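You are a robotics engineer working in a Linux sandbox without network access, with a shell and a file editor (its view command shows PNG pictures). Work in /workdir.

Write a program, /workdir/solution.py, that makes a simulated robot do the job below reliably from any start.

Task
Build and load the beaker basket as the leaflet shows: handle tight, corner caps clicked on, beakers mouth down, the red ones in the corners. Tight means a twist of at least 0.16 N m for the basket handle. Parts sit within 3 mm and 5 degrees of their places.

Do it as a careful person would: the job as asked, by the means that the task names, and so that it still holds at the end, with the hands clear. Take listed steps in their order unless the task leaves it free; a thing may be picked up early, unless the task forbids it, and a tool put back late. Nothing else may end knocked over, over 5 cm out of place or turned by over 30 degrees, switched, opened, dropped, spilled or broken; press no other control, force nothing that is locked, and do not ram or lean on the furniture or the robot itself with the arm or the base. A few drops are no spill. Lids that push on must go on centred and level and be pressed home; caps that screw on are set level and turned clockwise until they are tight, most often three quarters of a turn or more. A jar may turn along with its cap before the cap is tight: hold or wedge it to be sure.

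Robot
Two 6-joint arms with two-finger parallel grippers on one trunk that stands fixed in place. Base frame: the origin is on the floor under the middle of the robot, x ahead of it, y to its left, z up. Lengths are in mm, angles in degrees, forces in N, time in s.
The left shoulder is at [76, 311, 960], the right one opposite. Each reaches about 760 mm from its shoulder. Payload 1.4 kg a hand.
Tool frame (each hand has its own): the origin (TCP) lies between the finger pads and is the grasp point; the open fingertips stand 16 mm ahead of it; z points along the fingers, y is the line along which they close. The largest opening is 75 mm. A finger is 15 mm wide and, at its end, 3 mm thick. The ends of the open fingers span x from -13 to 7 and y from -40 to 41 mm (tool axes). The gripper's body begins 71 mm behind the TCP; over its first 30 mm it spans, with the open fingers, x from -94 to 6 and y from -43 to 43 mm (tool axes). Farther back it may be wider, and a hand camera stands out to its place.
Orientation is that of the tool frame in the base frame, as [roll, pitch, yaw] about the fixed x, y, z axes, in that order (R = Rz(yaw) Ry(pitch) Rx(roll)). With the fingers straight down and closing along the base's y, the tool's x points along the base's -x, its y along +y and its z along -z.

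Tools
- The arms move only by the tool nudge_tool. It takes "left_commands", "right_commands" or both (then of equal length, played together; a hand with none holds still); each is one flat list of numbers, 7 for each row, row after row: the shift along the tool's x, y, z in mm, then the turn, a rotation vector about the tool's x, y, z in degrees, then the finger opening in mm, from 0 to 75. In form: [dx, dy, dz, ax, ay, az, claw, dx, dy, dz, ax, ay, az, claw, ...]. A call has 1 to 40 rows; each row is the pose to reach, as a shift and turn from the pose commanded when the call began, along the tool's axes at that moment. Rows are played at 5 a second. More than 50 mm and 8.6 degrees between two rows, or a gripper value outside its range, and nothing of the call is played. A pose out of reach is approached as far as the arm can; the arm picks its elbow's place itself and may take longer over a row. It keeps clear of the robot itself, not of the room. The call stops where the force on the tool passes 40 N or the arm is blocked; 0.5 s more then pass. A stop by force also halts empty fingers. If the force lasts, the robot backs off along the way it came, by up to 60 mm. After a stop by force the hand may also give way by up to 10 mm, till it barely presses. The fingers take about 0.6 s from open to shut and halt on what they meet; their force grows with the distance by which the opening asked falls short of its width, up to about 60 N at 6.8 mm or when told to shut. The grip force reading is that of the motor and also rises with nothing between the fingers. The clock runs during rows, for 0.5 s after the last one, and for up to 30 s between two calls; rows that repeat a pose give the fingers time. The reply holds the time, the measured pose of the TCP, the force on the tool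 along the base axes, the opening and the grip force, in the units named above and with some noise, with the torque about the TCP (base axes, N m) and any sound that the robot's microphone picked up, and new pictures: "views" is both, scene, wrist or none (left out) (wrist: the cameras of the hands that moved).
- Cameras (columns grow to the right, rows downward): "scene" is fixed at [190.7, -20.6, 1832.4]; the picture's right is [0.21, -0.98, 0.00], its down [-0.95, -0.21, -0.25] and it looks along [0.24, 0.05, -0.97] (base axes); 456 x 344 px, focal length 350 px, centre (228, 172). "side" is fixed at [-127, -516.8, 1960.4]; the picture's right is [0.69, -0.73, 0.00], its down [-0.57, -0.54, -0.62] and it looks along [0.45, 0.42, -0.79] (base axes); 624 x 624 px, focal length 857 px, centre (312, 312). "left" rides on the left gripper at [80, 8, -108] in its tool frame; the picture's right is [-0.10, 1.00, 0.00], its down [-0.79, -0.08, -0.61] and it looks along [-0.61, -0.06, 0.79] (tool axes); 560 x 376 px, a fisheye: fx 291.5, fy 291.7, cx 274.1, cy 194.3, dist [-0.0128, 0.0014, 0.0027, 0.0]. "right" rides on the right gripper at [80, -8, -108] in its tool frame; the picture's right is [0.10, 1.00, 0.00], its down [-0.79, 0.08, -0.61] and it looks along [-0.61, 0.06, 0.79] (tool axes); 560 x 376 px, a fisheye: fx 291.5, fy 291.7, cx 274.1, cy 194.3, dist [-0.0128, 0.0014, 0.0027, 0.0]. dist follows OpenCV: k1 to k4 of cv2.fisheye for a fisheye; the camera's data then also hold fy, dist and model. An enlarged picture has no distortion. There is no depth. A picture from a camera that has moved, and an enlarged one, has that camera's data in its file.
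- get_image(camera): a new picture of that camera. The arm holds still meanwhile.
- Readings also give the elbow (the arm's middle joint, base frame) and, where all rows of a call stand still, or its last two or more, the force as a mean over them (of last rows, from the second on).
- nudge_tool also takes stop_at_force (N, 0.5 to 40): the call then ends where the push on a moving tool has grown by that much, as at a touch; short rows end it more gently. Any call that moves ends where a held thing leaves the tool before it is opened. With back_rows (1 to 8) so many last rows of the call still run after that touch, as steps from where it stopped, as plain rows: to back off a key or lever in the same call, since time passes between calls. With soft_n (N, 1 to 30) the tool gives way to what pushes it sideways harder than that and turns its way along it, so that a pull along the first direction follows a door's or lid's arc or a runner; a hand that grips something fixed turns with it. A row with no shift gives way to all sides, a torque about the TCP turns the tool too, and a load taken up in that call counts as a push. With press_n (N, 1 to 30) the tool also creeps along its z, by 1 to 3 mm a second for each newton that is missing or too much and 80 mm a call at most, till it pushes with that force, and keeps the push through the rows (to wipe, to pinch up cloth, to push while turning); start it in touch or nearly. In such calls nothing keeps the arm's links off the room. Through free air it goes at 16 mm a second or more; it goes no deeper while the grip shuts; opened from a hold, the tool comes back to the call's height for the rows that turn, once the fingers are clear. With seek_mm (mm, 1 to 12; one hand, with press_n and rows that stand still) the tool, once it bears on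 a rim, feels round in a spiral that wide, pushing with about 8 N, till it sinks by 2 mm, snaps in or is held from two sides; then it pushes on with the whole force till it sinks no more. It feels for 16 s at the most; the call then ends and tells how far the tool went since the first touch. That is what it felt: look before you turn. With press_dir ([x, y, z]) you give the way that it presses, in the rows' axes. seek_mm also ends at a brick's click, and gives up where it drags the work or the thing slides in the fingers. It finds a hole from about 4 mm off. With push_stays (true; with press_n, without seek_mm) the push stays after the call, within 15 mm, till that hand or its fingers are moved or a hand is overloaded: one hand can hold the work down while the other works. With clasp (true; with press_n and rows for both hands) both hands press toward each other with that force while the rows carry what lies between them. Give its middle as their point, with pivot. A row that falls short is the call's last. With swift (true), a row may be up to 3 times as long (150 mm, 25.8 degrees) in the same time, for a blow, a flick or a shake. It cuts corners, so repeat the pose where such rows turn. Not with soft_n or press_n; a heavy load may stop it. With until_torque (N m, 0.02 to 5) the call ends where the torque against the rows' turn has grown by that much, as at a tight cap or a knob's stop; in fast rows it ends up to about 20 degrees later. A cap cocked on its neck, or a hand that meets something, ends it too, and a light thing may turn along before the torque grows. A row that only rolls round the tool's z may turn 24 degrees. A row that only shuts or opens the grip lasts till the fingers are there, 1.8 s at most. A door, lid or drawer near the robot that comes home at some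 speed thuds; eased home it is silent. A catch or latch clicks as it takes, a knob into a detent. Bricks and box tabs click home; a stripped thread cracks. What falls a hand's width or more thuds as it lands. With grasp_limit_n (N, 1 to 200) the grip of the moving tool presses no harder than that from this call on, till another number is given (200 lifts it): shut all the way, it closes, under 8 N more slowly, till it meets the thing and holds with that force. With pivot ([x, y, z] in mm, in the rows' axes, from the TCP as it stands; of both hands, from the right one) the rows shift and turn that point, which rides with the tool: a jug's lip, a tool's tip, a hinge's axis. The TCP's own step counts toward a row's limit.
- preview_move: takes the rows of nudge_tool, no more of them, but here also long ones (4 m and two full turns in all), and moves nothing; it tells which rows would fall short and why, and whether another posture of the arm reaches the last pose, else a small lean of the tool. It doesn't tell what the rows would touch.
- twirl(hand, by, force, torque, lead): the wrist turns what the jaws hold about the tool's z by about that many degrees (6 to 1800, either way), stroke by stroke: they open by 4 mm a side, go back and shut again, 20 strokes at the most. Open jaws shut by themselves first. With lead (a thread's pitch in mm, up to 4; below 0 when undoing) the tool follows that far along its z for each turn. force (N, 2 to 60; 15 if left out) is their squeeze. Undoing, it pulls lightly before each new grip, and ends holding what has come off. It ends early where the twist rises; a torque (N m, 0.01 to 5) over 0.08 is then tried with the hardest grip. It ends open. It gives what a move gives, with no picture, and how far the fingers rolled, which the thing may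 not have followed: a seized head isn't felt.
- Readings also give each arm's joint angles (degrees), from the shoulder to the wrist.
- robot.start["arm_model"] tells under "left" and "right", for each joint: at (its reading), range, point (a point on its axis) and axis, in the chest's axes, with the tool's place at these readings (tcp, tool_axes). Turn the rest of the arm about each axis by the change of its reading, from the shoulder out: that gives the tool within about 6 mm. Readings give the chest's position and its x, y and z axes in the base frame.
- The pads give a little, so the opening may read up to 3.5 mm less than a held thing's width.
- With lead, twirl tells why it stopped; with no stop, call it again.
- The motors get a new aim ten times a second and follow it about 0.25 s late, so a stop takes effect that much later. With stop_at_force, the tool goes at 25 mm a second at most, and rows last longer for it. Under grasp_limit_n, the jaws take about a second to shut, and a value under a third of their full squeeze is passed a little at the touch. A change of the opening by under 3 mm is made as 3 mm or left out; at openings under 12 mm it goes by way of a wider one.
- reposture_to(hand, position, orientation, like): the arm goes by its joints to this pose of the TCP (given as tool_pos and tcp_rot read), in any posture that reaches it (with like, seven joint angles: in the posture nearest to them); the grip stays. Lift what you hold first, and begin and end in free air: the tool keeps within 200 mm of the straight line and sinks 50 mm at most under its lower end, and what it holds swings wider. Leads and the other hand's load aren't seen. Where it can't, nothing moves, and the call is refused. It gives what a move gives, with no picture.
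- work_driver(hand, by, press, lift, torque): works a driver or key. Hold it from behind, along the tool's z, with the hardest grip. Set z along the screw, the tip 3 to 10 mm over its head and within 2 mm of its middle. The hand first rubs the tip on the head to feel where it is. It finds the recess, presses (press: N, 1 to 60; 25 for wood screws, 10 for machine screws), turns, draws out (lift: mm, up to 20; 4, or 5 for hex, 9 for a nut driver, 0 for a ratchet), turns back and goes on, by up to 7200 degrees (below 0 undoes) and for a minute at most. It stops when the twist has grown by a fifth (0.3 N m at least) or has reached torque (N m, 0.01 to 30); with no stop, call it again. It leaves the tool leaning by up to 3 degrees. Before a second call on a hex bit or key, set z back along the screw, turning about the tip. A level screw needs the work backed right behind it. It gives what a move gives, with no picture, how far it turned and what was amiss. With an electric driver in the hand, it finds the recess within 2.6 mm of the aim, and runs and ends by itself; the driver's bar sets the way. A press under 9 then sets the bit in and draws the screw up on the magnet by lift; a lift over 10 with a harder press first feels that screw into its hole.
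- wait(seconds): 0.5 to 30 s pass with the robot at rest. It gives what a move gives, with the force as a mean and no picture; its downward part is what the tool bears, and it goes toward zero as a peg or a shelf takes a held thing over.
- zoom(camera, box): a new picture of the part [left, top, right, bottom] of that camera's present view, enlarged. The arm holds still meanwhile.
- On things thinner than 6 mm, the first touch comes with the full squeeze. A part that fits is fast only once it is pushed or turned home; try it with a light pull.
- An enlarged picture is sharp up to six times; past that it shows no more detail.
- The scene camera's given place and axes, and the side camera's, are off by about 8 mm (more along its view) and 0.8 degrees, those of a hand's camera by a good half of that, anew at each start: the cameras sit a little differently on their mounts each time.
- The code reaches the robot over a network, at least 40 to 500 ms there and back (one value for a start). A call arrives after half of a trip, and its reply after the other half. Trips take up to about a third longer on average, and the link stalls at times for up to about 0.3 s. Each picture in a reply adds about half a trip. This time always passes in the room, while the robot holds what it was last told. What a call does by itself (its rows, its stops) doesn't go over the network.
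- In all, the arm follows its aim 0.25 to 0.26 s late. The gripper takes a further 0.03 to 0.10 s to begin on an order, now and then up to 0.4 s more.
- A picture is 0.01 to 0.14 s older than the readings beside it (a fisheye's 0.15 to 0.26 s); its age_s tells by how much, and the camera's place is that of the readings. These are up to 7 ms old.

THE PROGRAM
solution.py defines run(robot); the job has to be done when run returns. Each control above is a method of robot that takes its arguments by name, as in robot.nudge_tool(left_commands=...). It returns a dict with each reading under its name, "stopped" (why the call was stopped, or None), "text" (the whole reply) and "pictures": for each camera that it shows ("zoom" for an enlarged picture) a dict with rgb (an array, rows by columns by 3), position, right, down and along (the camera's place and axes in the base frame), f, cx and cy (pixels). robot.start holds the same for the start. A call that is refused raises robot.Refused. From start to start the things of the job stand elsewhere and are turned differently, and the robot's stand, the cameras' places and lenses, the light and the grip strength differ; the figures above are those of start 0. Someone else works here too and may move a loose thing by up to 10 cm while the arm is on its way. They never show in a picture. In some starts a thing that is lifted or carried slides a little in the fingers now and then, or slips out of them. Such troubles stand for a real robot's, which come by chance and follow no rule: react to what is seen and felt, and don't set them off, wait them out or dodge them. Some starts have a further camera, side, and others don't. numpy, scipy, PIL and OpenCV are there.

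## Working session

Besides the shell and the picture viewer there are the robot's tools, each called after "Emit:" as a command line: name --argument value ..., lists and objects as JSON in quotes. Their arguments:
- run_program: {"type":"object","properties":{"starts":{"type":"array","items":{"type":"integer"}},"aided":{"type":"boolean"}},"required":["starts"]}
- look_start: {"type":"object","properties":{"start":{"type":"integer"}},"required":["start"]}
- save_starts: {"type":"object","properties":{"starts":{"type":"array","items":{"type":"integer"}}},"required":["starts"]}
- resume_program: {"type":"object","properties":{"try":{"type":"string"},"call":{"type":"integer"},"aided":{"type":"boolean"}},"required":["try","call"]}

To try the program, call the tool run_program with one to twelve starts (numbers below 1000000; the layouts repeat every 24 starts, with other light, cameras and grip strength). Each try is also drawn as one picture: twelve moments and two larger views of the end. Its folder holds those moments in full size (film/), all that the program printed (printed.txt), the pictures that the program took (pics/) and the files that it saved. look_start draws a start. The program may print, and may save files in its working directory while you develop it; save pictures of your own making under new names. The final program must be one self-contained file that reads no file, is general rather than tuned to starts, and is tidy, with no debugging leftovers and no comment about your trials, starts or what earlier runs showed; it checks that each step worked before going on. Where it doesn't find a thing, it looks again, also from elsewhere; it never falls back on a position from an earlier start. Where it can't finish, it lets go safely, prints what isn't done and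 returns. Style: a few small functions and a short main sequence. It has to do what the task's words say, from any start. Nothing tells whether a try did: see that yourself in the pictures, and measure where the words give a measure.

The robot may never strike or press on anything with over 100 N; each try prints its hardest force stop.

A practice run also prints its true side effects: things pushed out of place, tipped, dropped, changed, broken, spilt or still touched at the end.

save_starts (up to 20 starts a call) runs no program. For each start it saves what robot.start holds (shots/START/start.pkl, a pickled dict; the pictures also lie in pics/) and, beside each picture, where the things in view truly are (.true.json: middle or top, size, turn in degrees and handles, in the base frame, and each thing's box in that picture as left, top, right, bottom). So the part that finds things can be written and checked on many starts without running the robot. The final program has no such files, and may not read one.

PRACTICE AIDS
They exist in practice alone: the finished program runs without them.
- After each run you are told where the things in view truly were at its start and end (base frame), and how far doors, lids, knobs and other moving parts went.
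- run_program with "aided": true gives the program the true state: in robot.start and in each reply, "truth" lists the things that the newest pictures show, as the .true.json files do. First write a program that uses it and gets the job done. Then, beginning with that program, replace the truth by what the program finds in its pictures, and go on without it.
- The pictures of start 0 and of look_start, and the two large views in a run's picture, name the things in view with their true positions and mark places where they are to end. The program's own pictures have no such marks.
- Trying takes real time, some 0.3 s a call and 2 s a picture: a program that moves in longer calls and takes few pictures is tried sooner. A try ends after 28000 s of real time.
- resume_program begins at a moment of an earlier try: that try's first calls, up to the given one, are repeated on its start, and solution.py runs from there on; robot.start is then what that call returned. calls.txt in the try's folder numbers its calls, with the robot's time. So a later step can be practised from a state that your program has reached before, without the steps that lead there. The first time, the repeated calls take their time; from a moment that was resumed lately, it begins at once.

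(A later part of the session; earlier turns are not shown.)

```bash
cd /workdir && cat src/d_views.py src/e_parts.py
```

```text
# ---------------------------------------------------------------- pictures and edges

HUES = {'red': (.9, -.02), 'yellow': (.16, -1), 'green': (-.62, -.38), 'teal': (-.52, .04), 'blue': (-.48, .54)}
NEUTRAL = (.05, -.08)


def blur(image, sigma):
    return cv2.GaussianBlur(image, (0, 0), sigma)


def sample(image, uv):
    flat = np.ascontiguousarray(uv, 'f4').reshape(-1, 2)
    rows = np.resize(flat, (len(flat) // 1024 + 1, 1024, 2))
    values = cv2.remap(image, rows, None, cv2.INTER_LINEAR, borderMode=cv2.BORDER_REPLICATE)
    return values.ravel()[:len(flat)].reshape(uv.shape[:-1])


class View:
    """An enlarged picture with its camera's pose; screens are parts of the robot that are in the way."""

    def __init__(self, picture):
        u, _, vt = np.linalg.svd(np.array([picture['right'], picture['down'], picture['along']]).T)
        self.told = self.pose = pose(u @ vt, picture['position'])
        self.f, self.middle = picture['f'], np.array([picture['cx'], picture['cy']]) - .5
        self.rgb, self.size = picture['rgb'], np.array(picture['rgb'].shape[1::-1])
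        self.grey = np.log(blur(self.rgb.astype('f4'), .8) + 12).mean(2)
        self.screens, self.blur, self.masks = [], .8, {}

    @property
    def eye(self):
        return self.pose[:3, 3]

    @property
    def detail(self):
        """About how many pixels a millimetre on the table takes."""
        return self.f / max(1.2 * self.eye[2], 140)

    def scale(self, P):
        return self.f / np.maximum((P - self.eye) @ self.pose[:3, 2], 1)

    def px(self, P):
        return (P - self.eye) @ self.pose[:3, :2] * self.scale(P)[..., None] + self.middle

    def frames(self, P):
        uv = self.px(P)
        return ((uv > 3) & (uv < self.size - 4)).all(-1) & (self.scale(P) < self.f / 30)

    def shows(self, P, things=()):
        seen = self.frames(P)
        for thing in [*self.screens, *things]:
            seen[seen] = ~thing.hides(P[seen], self.eye)
        return seen

    def cover(self, things, margin=0):
        """The pixels that these things take up."""
        image = np.zeros(self.grey.shape, 'u1')
        for thing in things:
            for hull in thing.hulls:
                uv = np.clip(self.px(apply(thing.pose, hull)), -9999, 9999)
                cv2.fillConvexPoly(image, cv2.convexHull(uv.round().astype('i4')), 1)
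        return cv2.dilate(image, np.ones((2 * margin + 1,) * 2)) > 0

    def mask(self, kind):
        """How much each pixel looks like a part of this colour, from 0 to 1."""
        if kind not in self.masks and kind == 'black':
            span = int(80 * self.detail)
            self.masks[kind] = np.clip(.1 + cv2.blur(self.grey, (span, span)) - self.grey, 0, 1)
        elif kind not in self.masks:
            log = np.log(blur(self.rgb.astype('f4'), .8) + 12)
            tint = log[..., ::2] - log[..., 1:2]
            some = tint[::5, ::5]
            u, v = (tint - np.median(np.vstack([some[norm(some - NEUTRAL) < .35], NEUTRAL]), 0)).transpose(2, 0, 1)
            a, b = np.array(HUES[kind]) / np.dot(HUES[kind], HUES[kind])
            along, across = a * u + b * v, np.abs(a * v - b * u)
            self.masks[kind] = np.clip(1.35 * along - 3 * np.maximum(across - .15, 0) - .15, 0, 1).astype('f4')
        return self.masks[kind]


def find_edges(view, image, P, normal, signed, reach, contrast):
    """Looks along picture normals for the nearest rise: (points, ways across, distances in mm, weights)."""
    scale = view.scale(P)
    step, t = np.maximum(reach * scale / 8, 1)[:, None], np.arange(-10., 11)
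    uv = view.px(P)[:, None] + (step * t)[..., None] * normal[:, None]
    beside = normal[:, None, ::-1] * (1, -1)
    profile = sample(image, np.array([uv - beside, uv, uv + beside])).mean(0)
    rise = (profile[:, 2:] - profile[:, :-2]) / 2
    rise = np.where(np.reshape(signed, (-1, 1)), rise, np.abs(rise))
    a, b, c, t = rise[:, :-2], rise[:, 1:-1], rise[:, 2:], t[2:-2]
    near = (step * t / np.maximum(reach * scale, 2)[:, None]) ** 2
    weight = np.clip(b / contrast, 0, 1) * ((b >= a) & (b > c) & (near < 1.1))
    at = np.arange(len(P)), (weight * np.exp(-near)).argmax(1)
    found = t[at[1]] + np.clip(.5 * (a - c)[at] / np.minimum((a - 2 * b + c)[at], -1e-9), -.5, .5)
    way = normal @ view.pose[:3, :2].T
    ray = P - view.eye
    way -= np.outer((way * ray).sum(1) * scale / view.f, view.pose[:3, 2])
    return np.c_[P, way, found * step[:, 0] / scale, weight[at], np.maximum(.25, .6 / scale)]


def fit(T, centre, edges_at, reaches, spread):
    """Moves pose T onto the edges that edges_at(T, reach) finds, held back by the spread of its first guess.

    Gives the pose, its information matrix, and how well each edge point agrees.
    """
    first, prior = T, np.diag(1 / np.square(np.asarray(spread, float))) if np.ndim(spread) == 1 else spread
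    for reach in reaches:
        found = edges_at(T, reach)
        P, way, miss, weight, noise = found[:, :3], found[:, 3:6], *found[:, 6:9].T
        J = np.c_[way, np.radians(np.cross(P - centre, way))]
        moved, x = offset(T, first, centre), np.zeros(6)
        for share in (.6, .35, .2, .15):
            W = weight / (1 + ((miss - J @ x) / np.maximum(share * reach, 1.5 * noise)) ** 2) ** 2 / (4 * noise) ** 2
            known = J.T @ (J * W[:, None])
            x = np.linalg.solve(known + prior, J.T @ (W * miss) - prior @ moved)
        T = nudged(T, x, centre)
    return T, known, np.minimum(2 * weight, 1) * np.exp(-((miss - J @ x) / (2.5 * noise)) ** 2)


# ---------------------------------------------------------------- the basket in a picture

def basket_edges():
    """Rows of point, way along the edge, way to its brighter side, and whether that side is sure."""
    def rows(P, along, bright, sure):
        return np.c_[P, np.broadcast_to(along, P.shape), np.broadcast_to(bright, P.shape), np.full(len(P), sure)]

    def line(x, z, bright, sure):
        return rows(np.linspace((x, -82, z), (x, 82, z), 30), Y, bright, sure)

    def circle(centre, r, count):
        return rows(centre + r * ring(count), np.cross(Z, ring(count)), -ring(count), 0)

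    holes = np.array([(i, j, 0) for i in np.arange(-6.5, 7) for j in np.arange(-6.5, 7) if np.hypot(i, j) > 1.7])
    quarter = np.vstack([rows(holes * PITCH + (3.4, 0, FLOOR), Y, X, 1), line(WALL, RIM, X, 0), line(WALL + 4, RIM, -X, 0),
                         line(WALL, FLOOR, -X, 1), line(WALL + 4, 2, X, 1), circle((POST, POST, RIM), 9.3, 20),
                         circle((POST, POST, PEG), 3.7, 10), circle((0, 0, BOSS), 14, 5)])
    return np.vstack([np.c_[(quarter[:, :9].reshape(-1, 3) @ turn(2, a).T).reshape(-1, 9), quarter[:, 9]]
                      for a in (0, 90, 180, 270)])


BASKET_EDGES = basket_edges()


def basket_finder(view, basket, things):
    """A function that looks for the basket's edges in the view, for the basket at a pose near its known one."""
    P, along, bright = [apply(basket.pose, BASKET_EDGES[:, :3] + way) for way in (0, BASKET_EDGES[:, 3:6], BASKET_EDGES[:, 6:9])]
    signed = (BASKET_EDGES[:, 9] > 0) | (((P - view.eye) * (bright - P)).sum(1) > 0)
    normal = unit(view.px(along) - view.px(P))[:, ::-1] * (1, -1)
    normal *= np.sign(((view.px(bright) - view.px(P)) * normal).sum(1))[:, None]
    seen = view.shows(P, [basket, *things])

    def edges_at(T, reach):
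        return find_edges(view, view.grey, apply(T, BASKET_EDGES[seen, :3]), normal[seen], signed[seen], reach, .08)
    return edges_at


def match_basket(view, reaches, spread, basket=Thing('basket'), things=()):
    """Corrects the view's pose by the basket's edges; gives the information gained and the edges' agreement."""
    T, known, agree = fit(basket.pose, np.zeros(3), basket_finder(view, basket, things), reaches, spread)
    view.pose = basket.pose @ inv(T) @ view.pose
    return known, agree if len(agree) >= 30 else np.zeros(1)


def locate_basket(views, T, things):
    """The basket's pose on the table from a guess within a few millimetres, and how well its edges agree."""
    finders = [basket_finder(view, Thing('basket', T), things) for view in views]
    T, _, agree = fit(T, T[:3, 3], lambda *at: np.vstack([finder(*at) for finder in finders]), (3, 2, 1.5), [9, 9, .01, .01, .01, 6])
    return T, agree.sum() / (len(agree) + 20)


def basket_guesses(views, T, reach):
    """The likeliest poses of a basket that has been pushed from pose T by up to reach."""
    edges = np.vstack([BASKET_EDGES[(np.abs(BASKET_EDGES[:, :2]).max(1) < WALL - 1)][::11],
                       BASKET_EDGES[(np.abs(BASKET_EDGES[:, :2]).max(1) > WALL - 1)][::5]])
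    grid = np.mgrid[-reach:reach + 1:3, -reach:reach + 1:3, 0:1].reshape(3, -1).T
    poses, scores = T @ pose(turn(2, np.arange(-24, 25, 2))[:, None], grid), []
    for some in poses:
        sides = [apply(some, edges[:, :3] + way * edges[:, 6:9]) for way in (1.7, -1.7)]
        rise = np.array([sample(view.grey, view.px(sides[0])) - sample(view.grey, view.px(sides[1])) for view in views])
        scores.append(np.where(edges[:, 9] > 0, rise, np.abs(rise)).clip(-.25, .25).sum((0, 2)))
    return poses.reshape(-1, 4, 4)[np.argsort(-np.ravel(scores))[:25]]


def hole_lattice(view, half):
    """The floor's holes: their places on the floor plane as the view has it, and their rows and columns."""
    grid = np.stack([*np.mgrid[-half:half, -half:half], np.full((2 * half, 2 * half), FLOOR)], -1)
    flat = sample(view.grey, view.px(grid))
    dark = blur(flat, 5) - blur(flat, 2.2)
    spots = grid[(dark == cv2.dilate(dark, np.ones((7, 7)))) & (dark > .03)].astype(float)
    spots = spots[view.shows(spots)][:, :2]
    if len(spots) < 30:
        return spots[:0], spots[:0]
    arms = spots[cKDTree(spots).query(spots, 5)[1][:, 1:]] - spots[:, None]
    order = np.argsort((np.degrees(np.arctan2(arms[..., 1], arms[..., 0])) + 45) % 360, 1)
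    a, b, c, d = np.take_along_axis(arms, order[..., None], 1).transpose(1, 0, 2)
    even = (norm(a + c) < 2.5) & (norm(b + d) < 2.5) & (np.abs(np.log(norm(np.array([a, b])) / PITCH)) < .35).all(0)
    seeds = np.flatnonzero(even & (np.abs((unit(a) * unit(b)).sum(1)) < .35))
    crowd = (norm(spots[seeds, None] - spots[seeds]) < 40).sum(1)
    best = spots[:0], spots[:0]
    for i in seeds[np.argsort(-crowd)[:24:3]]:
        H = inv(np.r_[np.c_[(a - c)[i] / 2, (b - d)[i] / 2, spots[i]], [Z]])
        for radius in (1, 2, 3, 4, 6, 9, 13):
            cells = cv2.perspectiveTransform(spots[None], H)[0]
            on = (np.abs(cells - cells.round()).max(1) < .2) & (np.abs(cells.round()).max(1) <= radius)
            H = cv2.findHomography(spots[on], cells[on].round())[0] if on.sum() > 6 else None
            if H is None:
                break
        on[on] = (norm(cells[on, None] - cells[on]) < 1.6).sum(1) > 3
        if H is not None and on.sum() > len(best[0]):
            best = spots[on], cells[on].round()
    return best


def find_basket(view, tilt, half=160):
    """Sets the pose of a view of the empty basket from a rough guess; gives what match_basket gives, or None."""
    spots, cells = hole_lattice(view, half)
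    if len(spots) < 25:
        return None
    rays = unit(np.c_[spots, np.full(len(spots), FLOOR)] - view.eye)
    across = np.vstack([unit(np.cross(rays, Y)), unit(np.cross(rays, np.cross(rays, Y)))])
    holes = np.tile(np.c_[cells * PITCH, np.full(len(cells), FLOOR - 1)], (2, 1))

    def holes_at(T, reach):
        P = apply(T, holes)
        return np.c_[P, across, ((view.eye - P) * across).sum(1), np.ones(len(P)), np.full(len(P), .25)]

    guess = pose(p=np.r_[(spots - cells * PITCH).mean(0), 0])
    spread = [50, 50, 50, tilt, tilt, 20]
    lattice = inv(fit(guess, np.r_[spots.mean(0), 0], holes_at, (60, 20, 8, 5), spread)[0]) @ view.pose
    counts = [{k: (np.abs(column - k) < 7).mean() for k in np.arange(-6.5, 7)} for column in cells.T]
    rows, columns = [[k for k in count if count[k] > max(count.values()) - .15] for count in counts]
    trials = []
    for i in rows:
        for j in columns:
            view.pose = shifted(lattice, (-i * PITCH, -j * PITCH, 0))
            agree = match_basket(view, (3, 2), spread)[1]
            trials.append(((agree - .35).sum(), view.pose))
    view.pose = max(trials, key=lambda trial: trial[0])[1]
    known, agree = match_basket(view, (3, 2, 1.5, 1), spread)
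    return (known, agree) if agree.mean() > .5 and len(agree) > 200 else None


# ---------------------------------------------------------------- the parts in pictures

def outline(thing, view):
    """Points of the thing's outline in a view, with the picture normals that point inward."""
    found, rims = [], []
    for hull in thing.hulls:
        P = apply(thing.pose, hull)
        if view.scale(P).max() > view.f / 20:
            return np.zeros((0, 3)), np.zeros((0, 2))
        P = P[cv2.convexHull(view.px(P).astype('f4'), returnPoints=False)[:, 0]]
        uv, after = view.px(P), np.roll(P, -1, 0)
        inward = unit(np.roll(uv, -1, 0) - uv)[:, ::-1] * (-1, 1)
        length = np.r_[0, np.cumsum(norm(np.cross(after - P, unit(P - view.eye))))]
        at = np.interp(np.arange(.5, length[-1], 1.5 if thing.height < 30 else 3), length, np.arange(len(length)))
        edge = at.astype(int)
        found.append((P[edge] + (after - P)[edge] * (at - edge)[:, None], inward[edge]))
        rims.append((inward, (uv * inward).sum(1)))
    P, inward = map(np.vstack, zip(*found))
    beyond = view.px(P) - inward
    free = np.all([(beyond @ normal.T - level).min(1) < 0 for normal, level in rims], 0)
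    return P[free], inward[free]


def refit(thing, views, others, reaches, spread):
    """Moves the thing onto its outline in the views; gives the share of the outline that agrees, and its length."""
    def edges_at(T, reach):
        thing.pose, found = T, [np.zeros((0, 9))]
        for view in views:
            P, inward = outline(thing, view)
            seen = view.shows(P, [other for other in others if other.may_hide(thing, view.eye)])
            if seen.any():
                found.append(find_edges(view, view.mask(thing.kind), P[seen], inward[seen], True, reach, .1))
                found[-1][:, 8] = np.maximum(found[-1][:, 8], view.blur)
        return np.vstack(found)

    thing.pose, _, agree = fit(thing.pose, thing.centre, edges_at, reaches, spread)
    return agree.sum() / (len(agree) + 5), len(agree)


def resting_spread(thing, shift):
    """How far a thing that rests on the table may be from its guess, as an information matrix."""
    level = turn(2, np.degrees(np.arctan2(thing.pose[1, 0], thing.pose[0, 0])))
    tilts = (1, 1) if thing.round and abs(thing.pose[2, 2]) > .9 else (4, 4) if thing.round else (10, 1)
    axes = np.kron(np.eye(2), level)
    return axes @ np.diag(1 / np.square([shift, shift, 3, *tilts, shift])) @ axes.T


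def resting_poses(kind, fallen):
    """The ways in which a thing may rest with its middle over the origin."""
    yaws = np.arange(0, 360, 10)
    if kind in ('yellow', 'teal'):
        yaws = np.arange(-90, 90, 3)
        ways = [turn(2, yaws) @ turn(0, roll) for roll in ((90, -90, 60, -60) if fallen else (0, 15, -15, 32, -32))]
    elif kind == 'black':
        ways = [turn(2, [0])] if fallen else [turn(2, yaws) @ turn(1, 88)]
    else:
        ways = [turn(2, yaws) @ turn(1, 90 if kind == 'green' else 95), turn(0, [180])] if fallen else [turn(2, [0])]
    thing = Thing(kind)
    for R in ways:
        T = pose(R, -R @ thing.centre)
        yield shifted(T, Z * (4 * (not thing.round) - apply(T[0], np.vstack(thing.hulls))[:, 2].min()))


def likeness(kind, views, others):
    """A function that tells how well points in space match the kind's colour in all views that have them."""
    images = []
    for view in views:
        if kind == 'black':
            mask, hidden = blur(view.mask(kind), view.detail * 3), view.cover(view.screens, 2)
        else:
            mask = cv2.dilate(view.mask(kind), np.ones((3, 3)))
            hidden = view.cover([*view.screens, *others]) & (mask < .3) | view.cover([o for o in others if o.kind == kind], 2)
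        for colour in HUES:
            hidden |= (view.mask(colour) > .4) & (colour != kind)
        images.append((view, np.where(hidden, 0, mask).astype('f4'), (~hidden).astype('f4')))

    def rate(P):
        total, count = np.zeros(P.shape[:-1]), np.full(P.shape[:-1], .5)
        for view, mask, free in images:
            uv, framed = view.px(P), view.frames(P)
            total += sample(mask, uv) * framed
            count += sample(free, uv) * framed
        return total / count
    return rate


def guesses(kind, rate, fallen):
    """Resting poses all over the table, the likeliest first."""
    model = Thing(kind)
    skin, ends = model.skin(), np.vstack(model.hulls)[::5 if model.round else 1]
    rim = ends - 4 * unit(ends - model.centre)
    shell = ends + 8 * unit((ends - model.centre) * (1, 1, .1))
    shell = shell[model.distance(shell) > 4]
    grid = np.mgrid[-205:250:3, -325:440 if fallen else 340:3, 0:1].reshape(3, -1).T
    poses = []
    for T in resting_poses(kind, fallen):
        value = rate(grid + apply(T[0], model.centre))
        places = grid[np.argsort(-value)[:min((value > .12).sum(), 4000 if kind == 'black' else 800)]]
        few = [P[np.linspace(1, len(P) - 2, 4).astype(int)] for P in (skin, shell)]
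        value = rate(places[:, None, None] + apply(T, np.vstack(few))) @ np.repeat([1, -.5], 4)
        place, way = np.unravel_index(np.argsort(-value, None)[:700], value.shape)
        poses.append(shifted(T[way], places[place]))
    T = np.concatenate(poses)
    value = np.array([1, .6, -.8]) @ [rate(apply(T, P)).mean(1) for P in (skin, rim, shell)]
    return T[np.argsort(-value)[:(value > .2).sum()]]


def search(kind, views, others, fallen=False):
    """The likeliest thing of a kind that the views show apart from the others, or None."""
    rate, tried, best = likeness(kind, views, others), [], (.35, None)
    for T in guesses(kind, rate, fallen):
        thing = Thing(kind, T)
        if any(norm(thing.points() - before).mean() < 8 for before in tried) or any(overlap(thing, o) for o in others):
            continue
        tried.append(thing.points())
        share, length = refit(thing, views, others, (8, 5, 3, 3), resting_spread(thing, 10))
        likely = rate(apply(thing.pose, thing.skin())).mean()
        if share > best[0] and length > 20 and likely > .2 and not any(overlap(thing, other) for other in others):
            best = share, thing
        if len(tried) >= (2 if best[0] > .75 else 5 if best[0] > .55 else 10):
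            break
    return best[1]


def overlap(thing, other):
    """Whether a good part of the thing lies in the other."""
    if norm(thing.centre - other.centre) > 200:
        return False
    slack = 4 if not other.round and other.kind == thing.kind else 0
    return (other.distance(apply(thing.pose, thing.skin())) < slack).mean() > .15
```

```bash
cd /workdir && cat src/f_arm.py src/g_plan.py
```

```text
# ---------------------------------------------------------------- an arm

LIMITS = np.array([(-140, 165), (-80, 110), (24, 168), (-84, 84), (8, 172), (-113, 113)], float)
STIFFNESS = np.radians([80, 80, 80, 12, 10, 10]) * 1000
SAG = np.array([0, 1.7, .7, 2.5, 2, 2]) / 1000
PAD = np.array([-1, 0, 9.])
PARK = np.array([-40, 6, 98, 74, 90, -40.])
MODEL_USUAL = np.r_[np.zeros(18), .2, .05]
MODEL_SPREAD = np.r_[[2] * 6, 3, 3, 7, [.4] * 3, 20, 20, 15, .4, .4, 1.5, .1, .05]
FINGER = np.array([(16, 3), (10, 3.4), (4, 4), (-4, 4.8), (-13, 6), (-23, 8.5), (-34, 13), (-46, 20), (-58, 25), (-71, 25)])


def finger_back(z):
    return -7 - .85 * (16 - z)


def hand_shape(opening, T):
    slices = [box(z0, z1, (6 - finger_back(z0)) / 2, thick / 2, (6 + finger_back(z0)) / 2, side * (opening + thick) / 2)
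              for (z1, _), (z0, thick) in zip(FINGER, FINGER[1:]) for side in (-1, 1)]
    return Thing('hand', T, slices + [box(-101, -71, 50, 47, -44), box(-190, -101, 32, 32, -44)])


def hand_balls(opening):
    """Balls (x, y, z, radius) that fill the fingers, the gripper and its camera."""
    balls = [(x, side * (opening + thick) / 2, z - 1.5, thick / 2) for z, thick in FINGER[:-1] for side in (-1, 1)
             for x in np.linspace(6 - thick / 2, finger_back(z) + thick / 2, 5)]
    balls += [(x, y, -86, 17) for x in (-79, -56, -32, -9) for y in (-33, -11, 11, 33)]
    balls += [(-44, 0, z, 34) for z in (-115, -145, -175)] + [(x, 0, -122, 9) for x in (5, 25, 45, 65)]
    return np.array(balls + [(86, y, -118, 19) for y in (-7, 7)], float)


def rod(a, b, half):
    z = unit(b - a)
    y = unit(np.cross(z, X + Y))
    return Thing('link', pose(np.c_[np.cross(y, z), y, z], a), [box(-half, norm(b - a) + half, half, half)])


class Arm:
    """Moves in joint space with its friction made up for, and learns where its hand truly is."""

    def __init__(self, robot, side):
        self.robot, self.side, self.sign = robot, side, 1 if side == 'right' else -1
        self.lens = robot.start['pictures'][side]
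        self.foot = np.r_[robot.start['arm_model'][side]['point'][0][:2], robot.start['chest position'][2]]
        self.base, self.model, self.fix, self.sightings = pose(p=self.foot), MODEL_USUAL.copy(), np.eye(4), []
        self.friction = np.array([[.45, 1.3, .8, .9, .8, .8], [.45, 1.5, 1, 1.2, .8, .8]])
        self.q, self.slack, self.claw, self.held, self.sounds = None, np.zeros(6), 75, None, ''
        self.read(robot.start)
        self.mount = inv(self.nominal(self.q)) @ View(self.lens).told
        self.reset(PARK)

    def nominal(self, q):
        return shifted(links(q, self.sign)[0], self.foot)

    def read(self, reply):
        """Takes the joint angles from a reply, sharpened by the places of tool and elbow."""
        q = np.array(reply[self.side + '_joint angles'])[JOINTS]
        T, points, axes = links(q, self.sign)
        upper = np.cross(axes, points[2] - points) * np.c_[[1, 1, 0, 0, 0, 0]]
        J = np.radians(np.c_[np.cross(axes, T[:3, 3] - points), upper])
        miss = np.r_[reply[self.side + '_tool_pos'] - T[:3, 3], reply[self.side + '_elbow'] - points[2]]
        q += np.linalg.solve(J @ J.T + 9 * np.eye(6), J @ (miss - np.tile(self.foot, 2)))
        if self.q is not None:
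            self.slack = np.clip(self.slack + (self.q - q) / .25, -1, 1)
        self.q, self.width, self.reply = q, reply[self.side + '_gripper_width'], reply

    def errors(self, q, slack, model):
        """How far the joints truly stand from their readings: offsets, play and sag."""
        T, points, axes = links(q, self.sign)
        middle = T[..., None, :3, 3] + (T[..., :3, :3] @ (-40, 0, -85))[..., None, :]
        lever = np.cross(middle - points, axes)[..., 2]
        return model[:6] + np.r_[model[18], [model[19]] * 5] * slack + SAG * lever

    def stand(self, model):
        return nudged(self.base, model[12:18], np.zeros(3))

    def camera(self, q, slack, model):
        T = links(q + self.errors(q, slack, model), self.sign)[0]
        return self.stand(model) @ T @ self.mount @ pose(rot(model[9:12]), model[6:9])

    def chain(self, q):
        """True tool pose, joint points and joint axes at joint readings q."""
        T, points, axes = links(q + self.errors(q, self.slack, self.model), self.sign)
        stand = self.fix @ self.stand(self.model)
        return stand @ T, apply(stand, points), axes @ stand[:3, :3].T

    @property
    def tool(self):
        return self.chain(self.q)[0]

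    def solve(self, T):
        q = solve_links(inv(self.fix @ self.stand(self.model)) @ T, self.sign)
        return q - self.errors(q - self.model[:6], self.slack, self.model)

    def jacobian(self, q, point):
        """Shift of a point of the hand (mm) and turn (degrees) for a degree of each joint."""
        _, points, axes = self.chain(q)
        return np.c_[np.radians(np.cross(axes, point - points)), axes].T

    def bodies(self):
        T, points, _ = self.chain(self.q)
        return [hand_shape(self.width, T)] + [rod(a, b, 36) for a, b in zip(points[1:4], points[2:5])]

    def learn(self, view, known):
        """Fits joint errors, camera mount and base to all sightings of the basket."""
        doubt = inv(known + 1e-6 * np.eye(6)) + np.diag(np.square([.4, .4, .4, .1, .1, .1]))
        self.sightings.append((self.q, self.slack, view.pose, np.linalg.cholesky(inv(doubt)).T))
        q, slack, seen, white = map(np.array, zip(*self.sightings))

        def misses(model):
            D = seen @ inv(self.camera(q, slack, model))
            return (white @ np.c_[D[:, :3, 3], rotvec(D[:, :3, :3])][..., None])[..., 0]

        for _ in range(3):
            miss = misses(self.model)
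            weight = np.repeat(1 / (1 + (norm(miss) / 6) ** 2 * (len(q) > 5)), 6)
            J = np.array([(miss - misses(self.model + .01 * e)).ravel() * 100 for e in np.eye(20)])
            self.model += np.linalg.solve(J * weight @ J.T + np.diag(MODEL_SPREAD ** -2.),
                                          J @ (weight * miss.ravel()) + (MODEL_USUAL - self.model) / MODEL_SPREAD ** 2)
        self.fix = view.pose @ inv(self.camera(self.q, self.slack, self.model))

    def picture(self, points):
        """An enlarged picture from the hand's camera that spans these points as far as it can."""
        C = self.fix @ self.camera(self.q, self.slack, self.model)
        Q = apply(inv(C), points)
        angle = np.minimum(np.arctan2(norm(Q[:, :2]), Q[:, 2]), .75)
        uv = (self.lens['cx'], self.lens['cy']) + self.lens['f'] * angle[:, None] * unit(Q[:, :2])
        view = zoom(self.robot, self.side, uv)
        view.pose, view.screens = C, [hand_shape(self.width, self.tool)]
        return view

    def reset(self, q):
        """Makes q the commanded posture, whatever was commanded before."""
        T = self.nominal(q)
        angles = Rotation.from_matrix(T[:3, :3]).as_euler('xyz', degrees=True)
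        try:
            self.read(self.robot.reposture_to(hand=self.side, position=T[:3, 3].tolist(), orientation=angles.tolist(),
                                              like=np.insert(q, 2, 0).tolist()))
            self.sent = np.array(q)
        except self.robot.Refused:
            self.sent = self.q

    def send(self, commands, **options):
        """Plays joint commands, five a second."""
        commands, rows = np.vstack([self.sent, commands]), []
        commands[1:] = np.clip(commands[1:], LIMITS[:, 0] - (3, 3, 7, 3, 3, 3), LIMITS[:, 1] + 3)
        T = self.nominal(commands)
        D = inv(T[:-1]) @ T[1:]
        for a, b, parts in zip(commands, commands[1:], np.maximum(norm(D[:, :3, 3]) / 44, norm(rotvec(D[:, :3, :3])) / 7.8)):
            rows += list(np.linspace(a, b, int(parts) + 2)[1:])
        for part in np.array_split(rows, (len(rows) - 1) // 40 + 1):
            D = inv(self.nominal(self.sent)) @ self.nominal(part)
            steps = np.c_[D[:, :3, 3], rotvec(D[:, :3, :3]), np.full(len(D), self.claw)]
            reply = self.robot.nudge_tool(**{self.side + '_commands': steps.ravel().tolist()}, **options)
            self.read(reply)
            self.sent = part[-1]
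            self.sounds += reply.get('heard', '')
            if reply['stopped'] or 'out of reach' in reply['text']:
                self.reset(self.q)
                raise Trouble(reply['stopped'] or 'a pose was out of reach')

    def drag(self, steps):
        """What the commands have to lead by for the joints to move by these steps."""
        return np.sign(steps) * np.where(steps > 0, *self.friction)

    def lead(self, q, force, point=PAD):
        """What the commands have to lead by for a point of the tool to push with a force."""
        return np.degrees(force @ self.jacobian(q, apply(self.chain(q)[0], point))[:3]) / STIFFNESS

    def glide(self, path, pace=1., force=None, **options):
        """Follows joint waypoints from where the arm stands, pushing with a force on the way."""
        path = np.vstack([self.q, path])
        shift = norm(np.diff(self.nominal(path)[:, :3, 3], axis=0))
        length = np.r_[0, np.cumsum(np.maximum(np.abs(np.diff(path, axis=0)).max(1) / 6, shift / 36) + 1e-6)]
        share = np.linspace(0, 1, int(1.2 * length[-1] / pace) + 4)
        share -= .13 * np.sin(2 * np.pi * share)
        rows = np.array([np.interp(share * length[-1], length, joint) for joint in path.T]).T
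        drag = self.drag(np.diff(rows, axis=0)) * (np.ptp(path, axis=0) > .08)
        commands = rows[1:] + drag + (0 if force is None else np.array([self.lead(q, force) for q in rows[1:]]))
        self.send([*commands, commands[-1], rows[-1]], **options)
        if pace == 1:
            for j in np.flatnonzero(np.abs(rows[-1] - rows[-4]) > 1):
                way = int(drag[-1, j] < 0)
                lag = np.clip((rows[-1] - self.q)[j] * np.sign(drag[-1, j]), -.6, .6)
                self.friction[way, j] = np.clip(self.friction[way, j] + .25 * lag, .1, 3)

    def line(self, goals, pace=1., **options):
        """Takes the tool straight to a pose, or through several."""
        stops = [self.tool, *np.reshape(goals, (-1, 4, 4))]
        path = self.solve(np.array([nudged(A, t * offset(B, A, A[:3, 3]), A[:3, 3])
                                    for A, B in zip(stops, stops[1:]) for t in np.linspace(.2, 1, 5)]))
        if reachable(path[-1]) < -2:
            raise Trouble('a place is out of reach')
        self.glide(path[reachable(path) > -6], pace, **options)

    def align(self, goal, point, within, yaw=0.):
        """Brings the tool to a pose till a point that it carries is within so many mm of its place, seen from above.

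        The last millimetres are left to the wrist, and the height to the shoulder: their steps are the finest.
        """
        weights, spare = np.array([1, 1, .4, .3, .3, .3 + yaw]), np.zeros(6)
        for attempt in range(9):
            here = apply(self.tool @ inv(goal), point)
            miss, leeway = offset(goal, self.tool, here), within * (1 + attempt / 10)
            if norm(miss[:2]) < leeway and abs(miss[5]) * yaw < leeway and abs(miss[2]) < 3 and norm(miss[3:5]) < 1.8:
                return
            if norm(miss[:2]) > 6 or abs(miss[2]) > 9 or norm(miss[3:5]) > 1.8:
                self.line(goal, .5)
                continue
            J = self.jacobian(self.q, here) * (0, abs(miss[2]) > 2.5, 0, 1, 1, 1)
            step = np.linalg.lstsq(J * weights[:, None], miss * weights)[0]
            ask, before = (step + spare * (spare * step > 0)) * (np.abs(step) > .1), self.q
            self.glide(self.q + ask, .5)
            spare = np.clip(ask - (self.q - before), -.4, .4) * (np.abs(self.q - before) < .15)

    def push(self, force, point, sweep=np.zeros((3, 3))):
        """Pushes with a point of the tool, adds these side forces one after the other, and eases off."""
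        onward = np.linalg.solve(self.jacobian(self.q, apply(self.tool, point)), np.r_[unit(force), 0, 0, 0])
        lead = self.lead(self.q, force, point) + self.drag(onward) * np.minimum(np.abs(onward) / .04, 1) * (0, 1, 0, 0, 0, 0)
        ramp = np.linspace(0, 1, int(norm(force) / 4) + 3)[1:, None]
        self.send(self.q + np.vstack([ramp * lead, [lead + self.lead(self.q, side, point) for side in sweep]]))
        self.send(np.linspace(self.sent, self.q, int(norm(force) / 10) + 2)[1:])

    def rise(self, height):
        """Takes the fingers straight up to a height, or as far as they get."""
        goals = shifted(self.tool, np.linspace(0, height - self.tool[2, 3], 9)[1:, None] * Z)
        goals = goals[reachable(self.solve(goals)) > -1]
        if height > self.tool[2, 3] + 5 and len(goals):
            self.line(goals[-1], .6)

    def holds(self):
        return self.held is not None and self.width > max(WIDTHS[self.held[1].kind] - 8, 1.5)

    def grip(self, opening, limit=200):
        self.claw = opening
        self.send([self.sent] * 2, grasp_limit_n=limit)

    def clearance(self, q, opening, things, load=None, table=True):
        """Least room between the arm in postures q and the table or the things; load is (pose in hand, thing)."""
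        T, points, _ = self.chain(np.atleast_2d(q))
        balls = hand_balls(opening)
        if load:
            skin = apply(load[0], load[1].skin())
            balls = np.vstack([balls, np.c_[skin, np.zeros(len(skin))]])
        P = np.concatenate([apply(T, balls[:, :3]), points[:, 3:5], points[:, 2:4].mean(1, keepdims=True)], 1)
        radius = np.broadcast_to(np.r_[balls[:, 3], 40, 40, 40], P.shape[:2])
        room = P[..., 2] - radius if table else np.full(radius.shape, 25.)
        for thing in things:
            corners = thing.points()
            near = ((P > corners.min(0) - 65) & (P < corners.max(0) + 65)).all(-1) & (P[..., 2] - radius < corners[:, 2].max() + 25)
            room[near] = np.minimum(room[near], thing.distance(P[near]) - radius[near])
        return np.minimum(room.min(1), 25)

    def travel(self, goal, things):
        """Goes to a posture, as high over the things as it takes."""
        self.fix = np.eye(4)
        opening, trials = max(self.width, 0), []
        need = min(22, *self.clearance([self.q, goal], opening, things, self.held)) - 2
        heights = self.chain(np.array([self.q, goal]))[0][:, 2, 3]
        for height in (0, 130, 170, 210, 250, 300):
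            a, b = np.maximum(height - heights, 0)[:, None] / 7.5 * (0, -1, 0, 1, 0, 0) + (self.q, goal)
            path = np.vstack([np.linspace(self.q, a, 5), np.linspace(a, b, 30), np.linspace(b, goal, 5)])
            path = np.clip(path, *LIMITS.T)
            trials.append((self.clearance(path, opening, things, self.held).min(), path))
            if trials[-1][0] >= need:
                break
        room, path = max(trials, key=lambda trial: trial[0])
        if room < min(need, 5):
            raise Trouble('no free way')
        self.glide(path)


def reachable(q):
    """Degrees that the postures keep from the joints' limits; below 0 where they are beyond."""
    return np.minimum(q - LIMITS[:, 0], LIMITS[:, 1] - q).min(-1)


def zoom(robot, camera, uv):
    size = np.array(robot.start['pictures'][camera]['rgb'].shape[1::-1])
    low = np.clip(uv.min(0) - 6, 0, size - 50)
    high = np.clip(uv.max(0) + 6, low + 50, size)
    return View(robot.zoom(camera=camera, box=[int(v) for v in (*low, *high)])['pictures']['zoom'])


# ---------------------------------------------------------------- choosing a grip

LIFT = 62
WIDTHS = {'yellow': 4, 'teal': 4, 'red': 40, 'blue': 40, 'green': 20, 'black': 31}


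def grips(kind):
    """Tool poses in a thing's frame, closing along its y, and what each costs."""
    if kind in ('yellow', 'teal'):
        points = [((x, 0, z), abs(x) / 25 + (z - 42) / 3) for x in (0, -15, 15, -48, 48) for z in (42, 46)]
        tilts = np.arange(-20, 61, 5)
    elif kind == 'black':
        points, tilts = [((0, 0, 95), 0)], np.arange(-95, 96, 5)
    else:
        points, tilts = [((0, 0, 12.5 if kind == 'green' else 58), 0)], np.arange(-70, 71, 5)
    R = aim(0, tilts)
    return (np.concatenate([pose(R, point - R @ PAD) for point, _ in points]),
            np.repeat([cost for _, cost in points], len(tilts)))


def stances(thing):
    """The poses that the thing may be taken to have, by its symmetry; a leaning divider rights itself in the grip."""
    T, up = thing.pose, thing.pose[:3, 2]
    if thing.round and abs(up[2]) > .8:
        R = turn(2, np.arange(0, 360, 10)) @ turn(0, 0 if up[2] > 0 else 180)
        return pose(R, thing.centre - R @ Z * thing.height / 2)
    if thing.round:
        side = unit(np.cross(Z, up))
        return pose(np.c_[np.cross(side, up), side, up], T[:3, 3]) @ pose(turn(2, [0, 180]))
    roll = np.degrees(np.arcsin(T[2, 1]))
    R = turn(0, -roll * (np.array([0, .4, .8]) if abs(roll) > 12 else np.ones(1)))
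    return (T @ pose(R, 43 * (Z - R @ Z)) @ pose(turn(2, [[0], [180]]))).reshape(-1, 4, 4)


def rising(T):
    """The way out for a thing in this pose."""
    return np.where(T[..., 2:3, 2] > .8, T[..., :3, 2], Z)


class Approach:
    """How one arm best takes or leaves a thing, for each of its grips: cost, the thing's stance and the opening."""

    def __init__(self, arm, thing, others, leaving=False, allowed=True):
        self.arm, self.thing = arm, thing
        grip, self.stances = grips(thing.kind)[0], stances(thing)
        T, up = self.stances[:, None] @ grip, rising(self.stances)[:, None]
        q, high = arm.solve(T), arm.solve(shifted(T, LIFT * up))
        margin = np.minimum(reachable(q), reachable(high))
        tilt = np.degrees(np.arccos(-T[..., 2, 2].clip(-1, 1)))
        cost = (tilt / 40) ** 2 + 4 / np.maximum(margin + 2, 2) + (q[..., 5] / 110) ** 2 + ((q[..., 4] - 90) / 70) ** 2
        cost += (np.maximum(72 - q[..., 2], 0) / (14 if leaving else 22)) ** 2
        able = (margin > 1) & (tilt < 72) & (q[..., 0] > -35) & (q[..., 0] < 75) & allowed
        able &= cost <= np.sort(np.where(able, cost, 99), 0)[min(11, len(cost) - 1)]
        room, opening = np.full(cost.shape, -1.), np.zeros(cost.shape)
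        for gap in (5,) if leaving else (10, 6.5, 4):
            wide = WIDTHS[thing.kind] + 2 * gap
            todo = able & (room < gap)
            if todo.any():
                free = np.min([arm.clearance(q[todo] + (high - q)[todo] * up, wide, others, table=False) for up in (0, .2, .5)], 0)
                if not leaving:
                    free = np.minimum(free, 1.3 * arm.clearance(q[todo], wide, [thing], table=False))
                free[arm.clearance(q[todo], wide, []) < 1.5] = -1
                opening[todo] = np.where(free > room[todo], wide, opening[todo])
                room[todo] = np.maximum(free, room[todo])
        cost = np.where(room > .5, cost + 12 / np.maximum(room + 1, 1), np.inf)
        self.stance = cost.argmin(0)
        best = self.stance, np.arange(len(grip))
        self.cost, self.opening, self.room = cost[best], opening[best], room[best]


class Move:
    """One arm's best way of taking a thing from where it is to a place."""

    def __init__(self, take, leave):
        self.arm, self.thing, self.place = take.arm, take.thing, leave.thing
        poses, cost = grips(self.thing.kind)
        total = cost + take.cost + leave.cost
        k = total.argmin()
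        self.cost, self.grip, self.opening = total[k], poses[k], take.opening[k]
        self.start, self.turn = take.stances[take.stance[k]], inv(self.place.pose) @ leave.stances[leave.stance[k]]
        self.rooms = take.room[k], leave.room[k]

    @property
    def end(self):
        return self.place.pose @ self.turn

    def reverse(self):
        """Makes the place that the thing came from its goal."""
        self.place, self.turn = Thing(self.thing.kind, self.start), np.eye(4)


def best_move(takes, leaves):
    return min((Move(take, leave) for take in takes for leave in leaves if take.arm is leave.arm), key=lambda move: move.cost)
```

```bash
cd /workdir && cat src/h_cell.py
```

```text
# ---------------------------------------------------------------- the work cell

def around(centre, half, height=0):
    return np.array([(a * half, b * half, z) for a, b in CORNERS + SIDES for z in (0, height)]) + centre


class Cell:
    """The two arms, the fixed cameras and what is known of the things on the table."""

    def __init__(self, robot):
        self.robot, self.rng = robot, np.random.default_rng(0)
        self.arms = [Arm(robot, 'right'), Arm(robot, 'left')]
        self.cameras, self.loose, self.built, self.tight = {}, [], [], False
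        self.basket, self.places = Thing('basket'), leaflet_places()

    def things(self, but=None):
        return [thing for thing in [self.basket, LEAFLET] + self.built + self.loose if thing is not but]

    def part_at(self, place):
        return next((thing for thing in self.built if norm(thing.centre - place.centre) < 15), None)

    def undone(self):
        """The places that still need work, in their order."""
        return [place for place in self.places if not self.part_at(place) or place.kind == 'black' and not self.tight]

    def within_basket(self, thing):
        return np.abs(apply(inv(self.basket.pose), thing.centre)[:2]).max() < POST + 5

    def park(self, but=None):
        for arm in self.arms:
            if arm is not but and np.abs(arm.q - PARK).max() > 5:
                arm.travel(PARK, self.things())

    def fixed_view(self, camera, points, to_basket=None):
        whole = View(self.robot.start['pictures'][camera])
        to_basket = self.cameras[camera] if to_basket is None else to_basket
        whole.pose = to_basket @ whole.told
        view = zoom(self.robot, camera, whole.px(points))
        view.pose = to_basket @ view.told
        view.screens = [body for arm in self.arms for body in arm.bodies()]
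        return view

    def register_cameras(self):
        """Finds the basket from each fixed camera; the first that sees it gives the arms their first guess."""
        for camera in [name for name in ('scene', 'side') if name in self.robot.start['pictures']]:
            for guess, half in [((480, 0), 250)] + [((x, y), 160) for x in (480, 380, 600) for y in (0, -170, 170)]:
                view = self.fixed_view(camera, around(0, half), pose(p=-np.r_[guess, TABLE_GUESS]))
                view.screens = []
                if find_basket(view, 1, half + 50):
                    view = self.fixed_view(camera, around(0, 115, RIM), view.pose @ inv(view.told))
                    view.screens = []
                    match_basket(view, (3, 2, 1.5, 1), [20, 20, 20, 1, 1, 1])
                    self.cameras[camera] = view.pose @ inv(view.told)
                    break
        if not self.cameras:
            raise Trouble('the basket was not found')
        to_basket = next(iter(self.cameras.values()))
        for arm in self.arms:
            R = turn(2, rotvec(to_basket[:3, :3])[2])
            arm.base = pose(R, R @ (arm.foot - inv(to_basket)[:3, 3]))

    def vantages(self, arm, target, low, high, tilts=(0, 45), count=600):
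        """Postures, well over the things, from which the hand's camera has the target in view."""
        draw = self.rng.uniform
        R = aim(draw(-100, 100, count), draw(*tilts, count), draw(-20, 20, count))
        ray = unit(np.c_[draw(-.3, .3, count), draw(-.45, -.1, count), np.ones(count)])
        ray = (R @ arm.mount[:3, :3] @ ray[..., None])[..., 0]
        eye = target + ray * (draw(low, high, count) / np.minimum(ray[:, 2], -.01))[:, None]
        T = pose(R, eye - R @ arm.mount[:3, 3])
        q = arm.solve(T)
        q = q[(reachable(q) > 3) & (ray[:, 2] < -.55) & (T[:, 2, 3] > 150) & (T[:, 0, 3] < 70) & (q[:, 1] > 5)
              & (q[:, 0] > -30) & (q[:, 0] < 60) & (np.abs(q[:, 4] - 90) < 50)]
        return q[arm.clearance(q, 75, self.things()) > 20] if len(q) else q

    def calibrate(self, arm):
        """Shows the basket to the hand's camera in postures that differ as much as they can."""
        self.park(but=arm)
        choice = self.vantages(arm, np.zeros(3), 190, 290, count=3000)
        tour = [np.median(choice, 0)]
        for _ in range(12):
            tour.append(choice[np.min([norm((choice - q) / choice.std(0)) for q in tour], 0).argmax()])
        first, spare = tour[1:8], tour[8:]
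        for q in [choice[norm(choice - tour[0]).argmin()]] + sorted(first, key=lambda q: q[5]) + spare:
            arm.travel(q, self.things())
            view = arm.picture(around(0, 105 if arm.sightings else 125, RIM))
            found = find_basket(view, 6)
            if found:
                arm.learn(view, found[0])
            if len(arm.sightings) >= 8:
                return
        raise Trouble(f'the {arm.side} hand could not get its bearings')

    def overview(self, arm, target, half=170):
        """A wide picture of a part of the table from a hand's camera."""
        self.park(but=arm)
        choice = self.vantages(arm, np.r_[target, 0], 290, 380, tilts=(-25, 5))
        if not len(choice):
            return []
        arm.travel(choice[norm((choice - choice.mean(0)) / (choice.std(0) + 1)).argmin()], self.things())
        return [self.hand_view(arm, around(np.r_[target, 0], half, 60))]

    def table_views(self):
        return [self.fixed_view(camera, around((15, y, 0), 215, 70)) for camera in self.cameras for y in (-150, 160)]

    def missing(self, kind):
        return COUNTS[kind] - sum(thing.kind == kind for thing in self.loose + self.built)

    def seek(self, views, fallen):
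        for kind in COUNTS:
            while self.missing(kind) > 0 and (thing := search(kind, views, self.things(), fallen)):
                self.loose.append(thing)
        for thing in self.loose:
            refit(thing, views, self.things(thing), (4, 3), resting_spread(thing, 10))

    def survey(self):
        """Finds all loose things anew, looking from more places while some are missing."""
        views = []
        self.follow_basket()
        for targets in ([(30, -210), (30, 210)], [(-130, -60), (130, 60)], [(130, -130), (-100, 230), (0, -1)]):
            for target in targets:
                views += self.overview(self.arms[int(target[1] > 0)], target)
            self.park()
            self.loose, seen = [], views + self.table_views()
            for fallen in (False, True):
                self.seek(seen, fallen)
                if not any(self.missing(kind) for kind in COUNTS):
                    return

    def inspect(self):
        """Looks at the beakers in the basket; those that don't sit well count as loose again."""
        self.park()
        views = self.follow_basket()
        views = self.overview(self.arms[0], self.basket.pose[:2, 3], 125) + views
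        for place in self.places:
            thing = self.part_at(place)
            if thing and place.kind in ('red', 'blue'):
                share, length = refit(thing, views, self.things(thing), (5, 3, 2, 1.5), resting_spread(thing, 3))
                if length > 20 and (share < .3 or not sits(thing, place)):
                    self.built.remove(thing)
                    self.loose.append(thing)

    def follow_basket(self):
        """Moves the basket, with all that is in it, to where the fixed cameras have it; gives their views."""
        was = self.basket.pose
        views = [self.fixed_view(camera, around(was[:3, 3], 118, 85)) for camera in self.cameras]
        outside = self.loose + [arm.held[1] for arm in self.arms if arm.held]

        def trial(T, views):
            return locate_basket(views, T, outside + [Thing(thing.kind, T @ inv(was) @ thing.pose) for thing in self.built])

        T, share = trial(was, views)
        for doubt, reach in ((.65, 18), (.4, 108)):
            if share < doubt:
                wide = [self.fixed_view(camera, around(was[:3, 3], 220, 85)) for camera in self.cameras] if reach > 50 else views
                found = max((trial(guess, wide) for guess in basket_guesses(wide, was, reach)), key=lambda found: found[1])
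                if found[1] > max(share + .1, .5):
                    T, share = found
        push = T @ inv(was)
        if share > .4 and norm(apply(push, self.basket.points()) - self.basket.points()).max() > .8:
            for thing in [self.basket] + self.built + self.places:
                thing.pose = push @ thing.pose
        return views

    def hand_view(self, arm, points):
        """A picture from the hand's camera, set right by as much of the basket as it shows."""
        view = arm.picture(points)
        guess, others = view.pose, self.built + self.loose + ([arm.held[1]] if arm.held else [])
        known, agree = match_basket(view, (4, 2.5, 1.5), [1.5, 1.5, 1.5, .25, .25, .25], self.basket, others)
        if agree.sum() > 60 and agree.mean() > .45:
            arm.learn(view, known)
        else:
            view.pose = guess
        view.screens, view.blur = [hand_shape(arm.width, arm.tool)], .4 if view.eye[2] < 280 else .8
        return view

    def close_views(self, arm, thing):
        points = thing.centre + (thing.points() - thing.centre) * (1 + 25 / thing.radius)
        views = self.follow_basket()
        if not self.within_basket(thing):
            views = [self.fixed_view(camera, points) for camera in self.cameras]
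        return [self.hand_view(arm, np.vstack([points, around(thing.centre * (1, 1, 0), 45)]))] + views

    def approaches(self, thing, moved, leaving=False):
        others = self.things(moved) + [RACK] * thing.round
        return [Approach(arm, thing, others, leaving) for arm in self.arms]

    def free_spots(self, thing, count):
        """The thing at rest in places on the table that have room around them."""
        others, ways, spots = self.things(thing) + [RACK], next(resting_poses(thing.kind, False)), []
        for _ in range(40 * count):
            spot = Thing(thing.kind, shifted(self.rng.permutation(ways)[0], np.r_[self.rng.uniform(*TABLE), 0]))
            skin = apply(spot.pose, spot.skin())
            if (np.clip(skin[:, :2], *TABLE) == skin[:, :2]).all() and min(other.distance(skin).min() for other in others) > 14:
                spots.append(spot)
        return spots[:count]

    def plan(self, place):
        """The best way to bring a loose thing to a place, or else to a spot from which that is easier."""
        things = [thing for thing in self.loose if thing.kind == place.kind]
        things = [thing for thing in things if self.within_basket(thing)] or things
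        if not things:
            raise Trouble(f'no {NAMES[place.kind]} was found')
        takes = [take for thing in things for take in self.approaches(thing, thing)]
        leaves = [Approach(arm, place, [other for other in self.things() if other not in things or len(things) > 1], True)
                  for arm in self.arms]
        best = best_move(takes, leaves)
        cost = best.cost
        if cost > EASY and place.kind not in ('yellow', 'teal'):
            thing = min(takes, key=lambda take: take.cost.min()).thing
            for spot in self.free_spots(thing, 60 if place.kind == 'black' else 10):
                first = best_move([take for take in takes if take.thing is thing], self.approaches(spot, thing, True))
                if first.cost < cost:
                    onward = best_move(self.approaches(spot, thing), leaves).cost
                    total = .5 * first.cost + min(onward, 60 + spot.centre[0] / 10) + 4
                    if total < cost:
                        best, cost = first, total
        if not np.isfinite(cost):
            raise Trouble(f'no way to bring a {NAMES[place.kind]} to its place')
        return best


def sits(thing, place):
    """Whether a part is in its place, as far as the pictures can tell; they show heights less well."""
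    slack = 2.2 if place.kind in ('red', 'blue') else 4
    return norm((thing.centre - place.centre) * (1, 1, .4)) < slack and thing.pose[2, 2] > np.cos(np.radians(4))


def leaflet_places():
    """Where the parts belong, in the leaflet's order; of a kind the far ones come first."""
    places = [Thing('yellow', pose(p=(0, side * SLOT, FLOOR))) for side in (1, -1)]
    places += [Thing('teal', pose(turn(2, 90), (side * SLOT, 0, FLOOR))) for side in (1, -1)]
    places += [Thing('black', pose(p=BOSS * Z))] + [Thing('green', pose(p=(a * POST, b * POST, RIM))) for a, b in CORNERS]
    cells = sorted(CORNERS + SIDES, key=lambda cell: (-cell[0], cell[1]))
    return places + [Thing('red' if a and b else 'blue', pose(p=(a * CELL, b * CELL, FLOOR))) for a, b in cells]


TABLE_GUESS, TABLE, EASY = 745, ((-175, -280), (130, 290)), 12
COUNTS = {'red': 4, 'blue': 4, 'yellow': 2, 'teal': 2, 'green': 4, 'black': 1}
NAMES = {'red': 'red beaker', 'blue': 'blue beaker', 'yellow': 'yellow divider', 'teal': 'teal divider',
         'green': 'corner cap', 'black': 'handle'}
```

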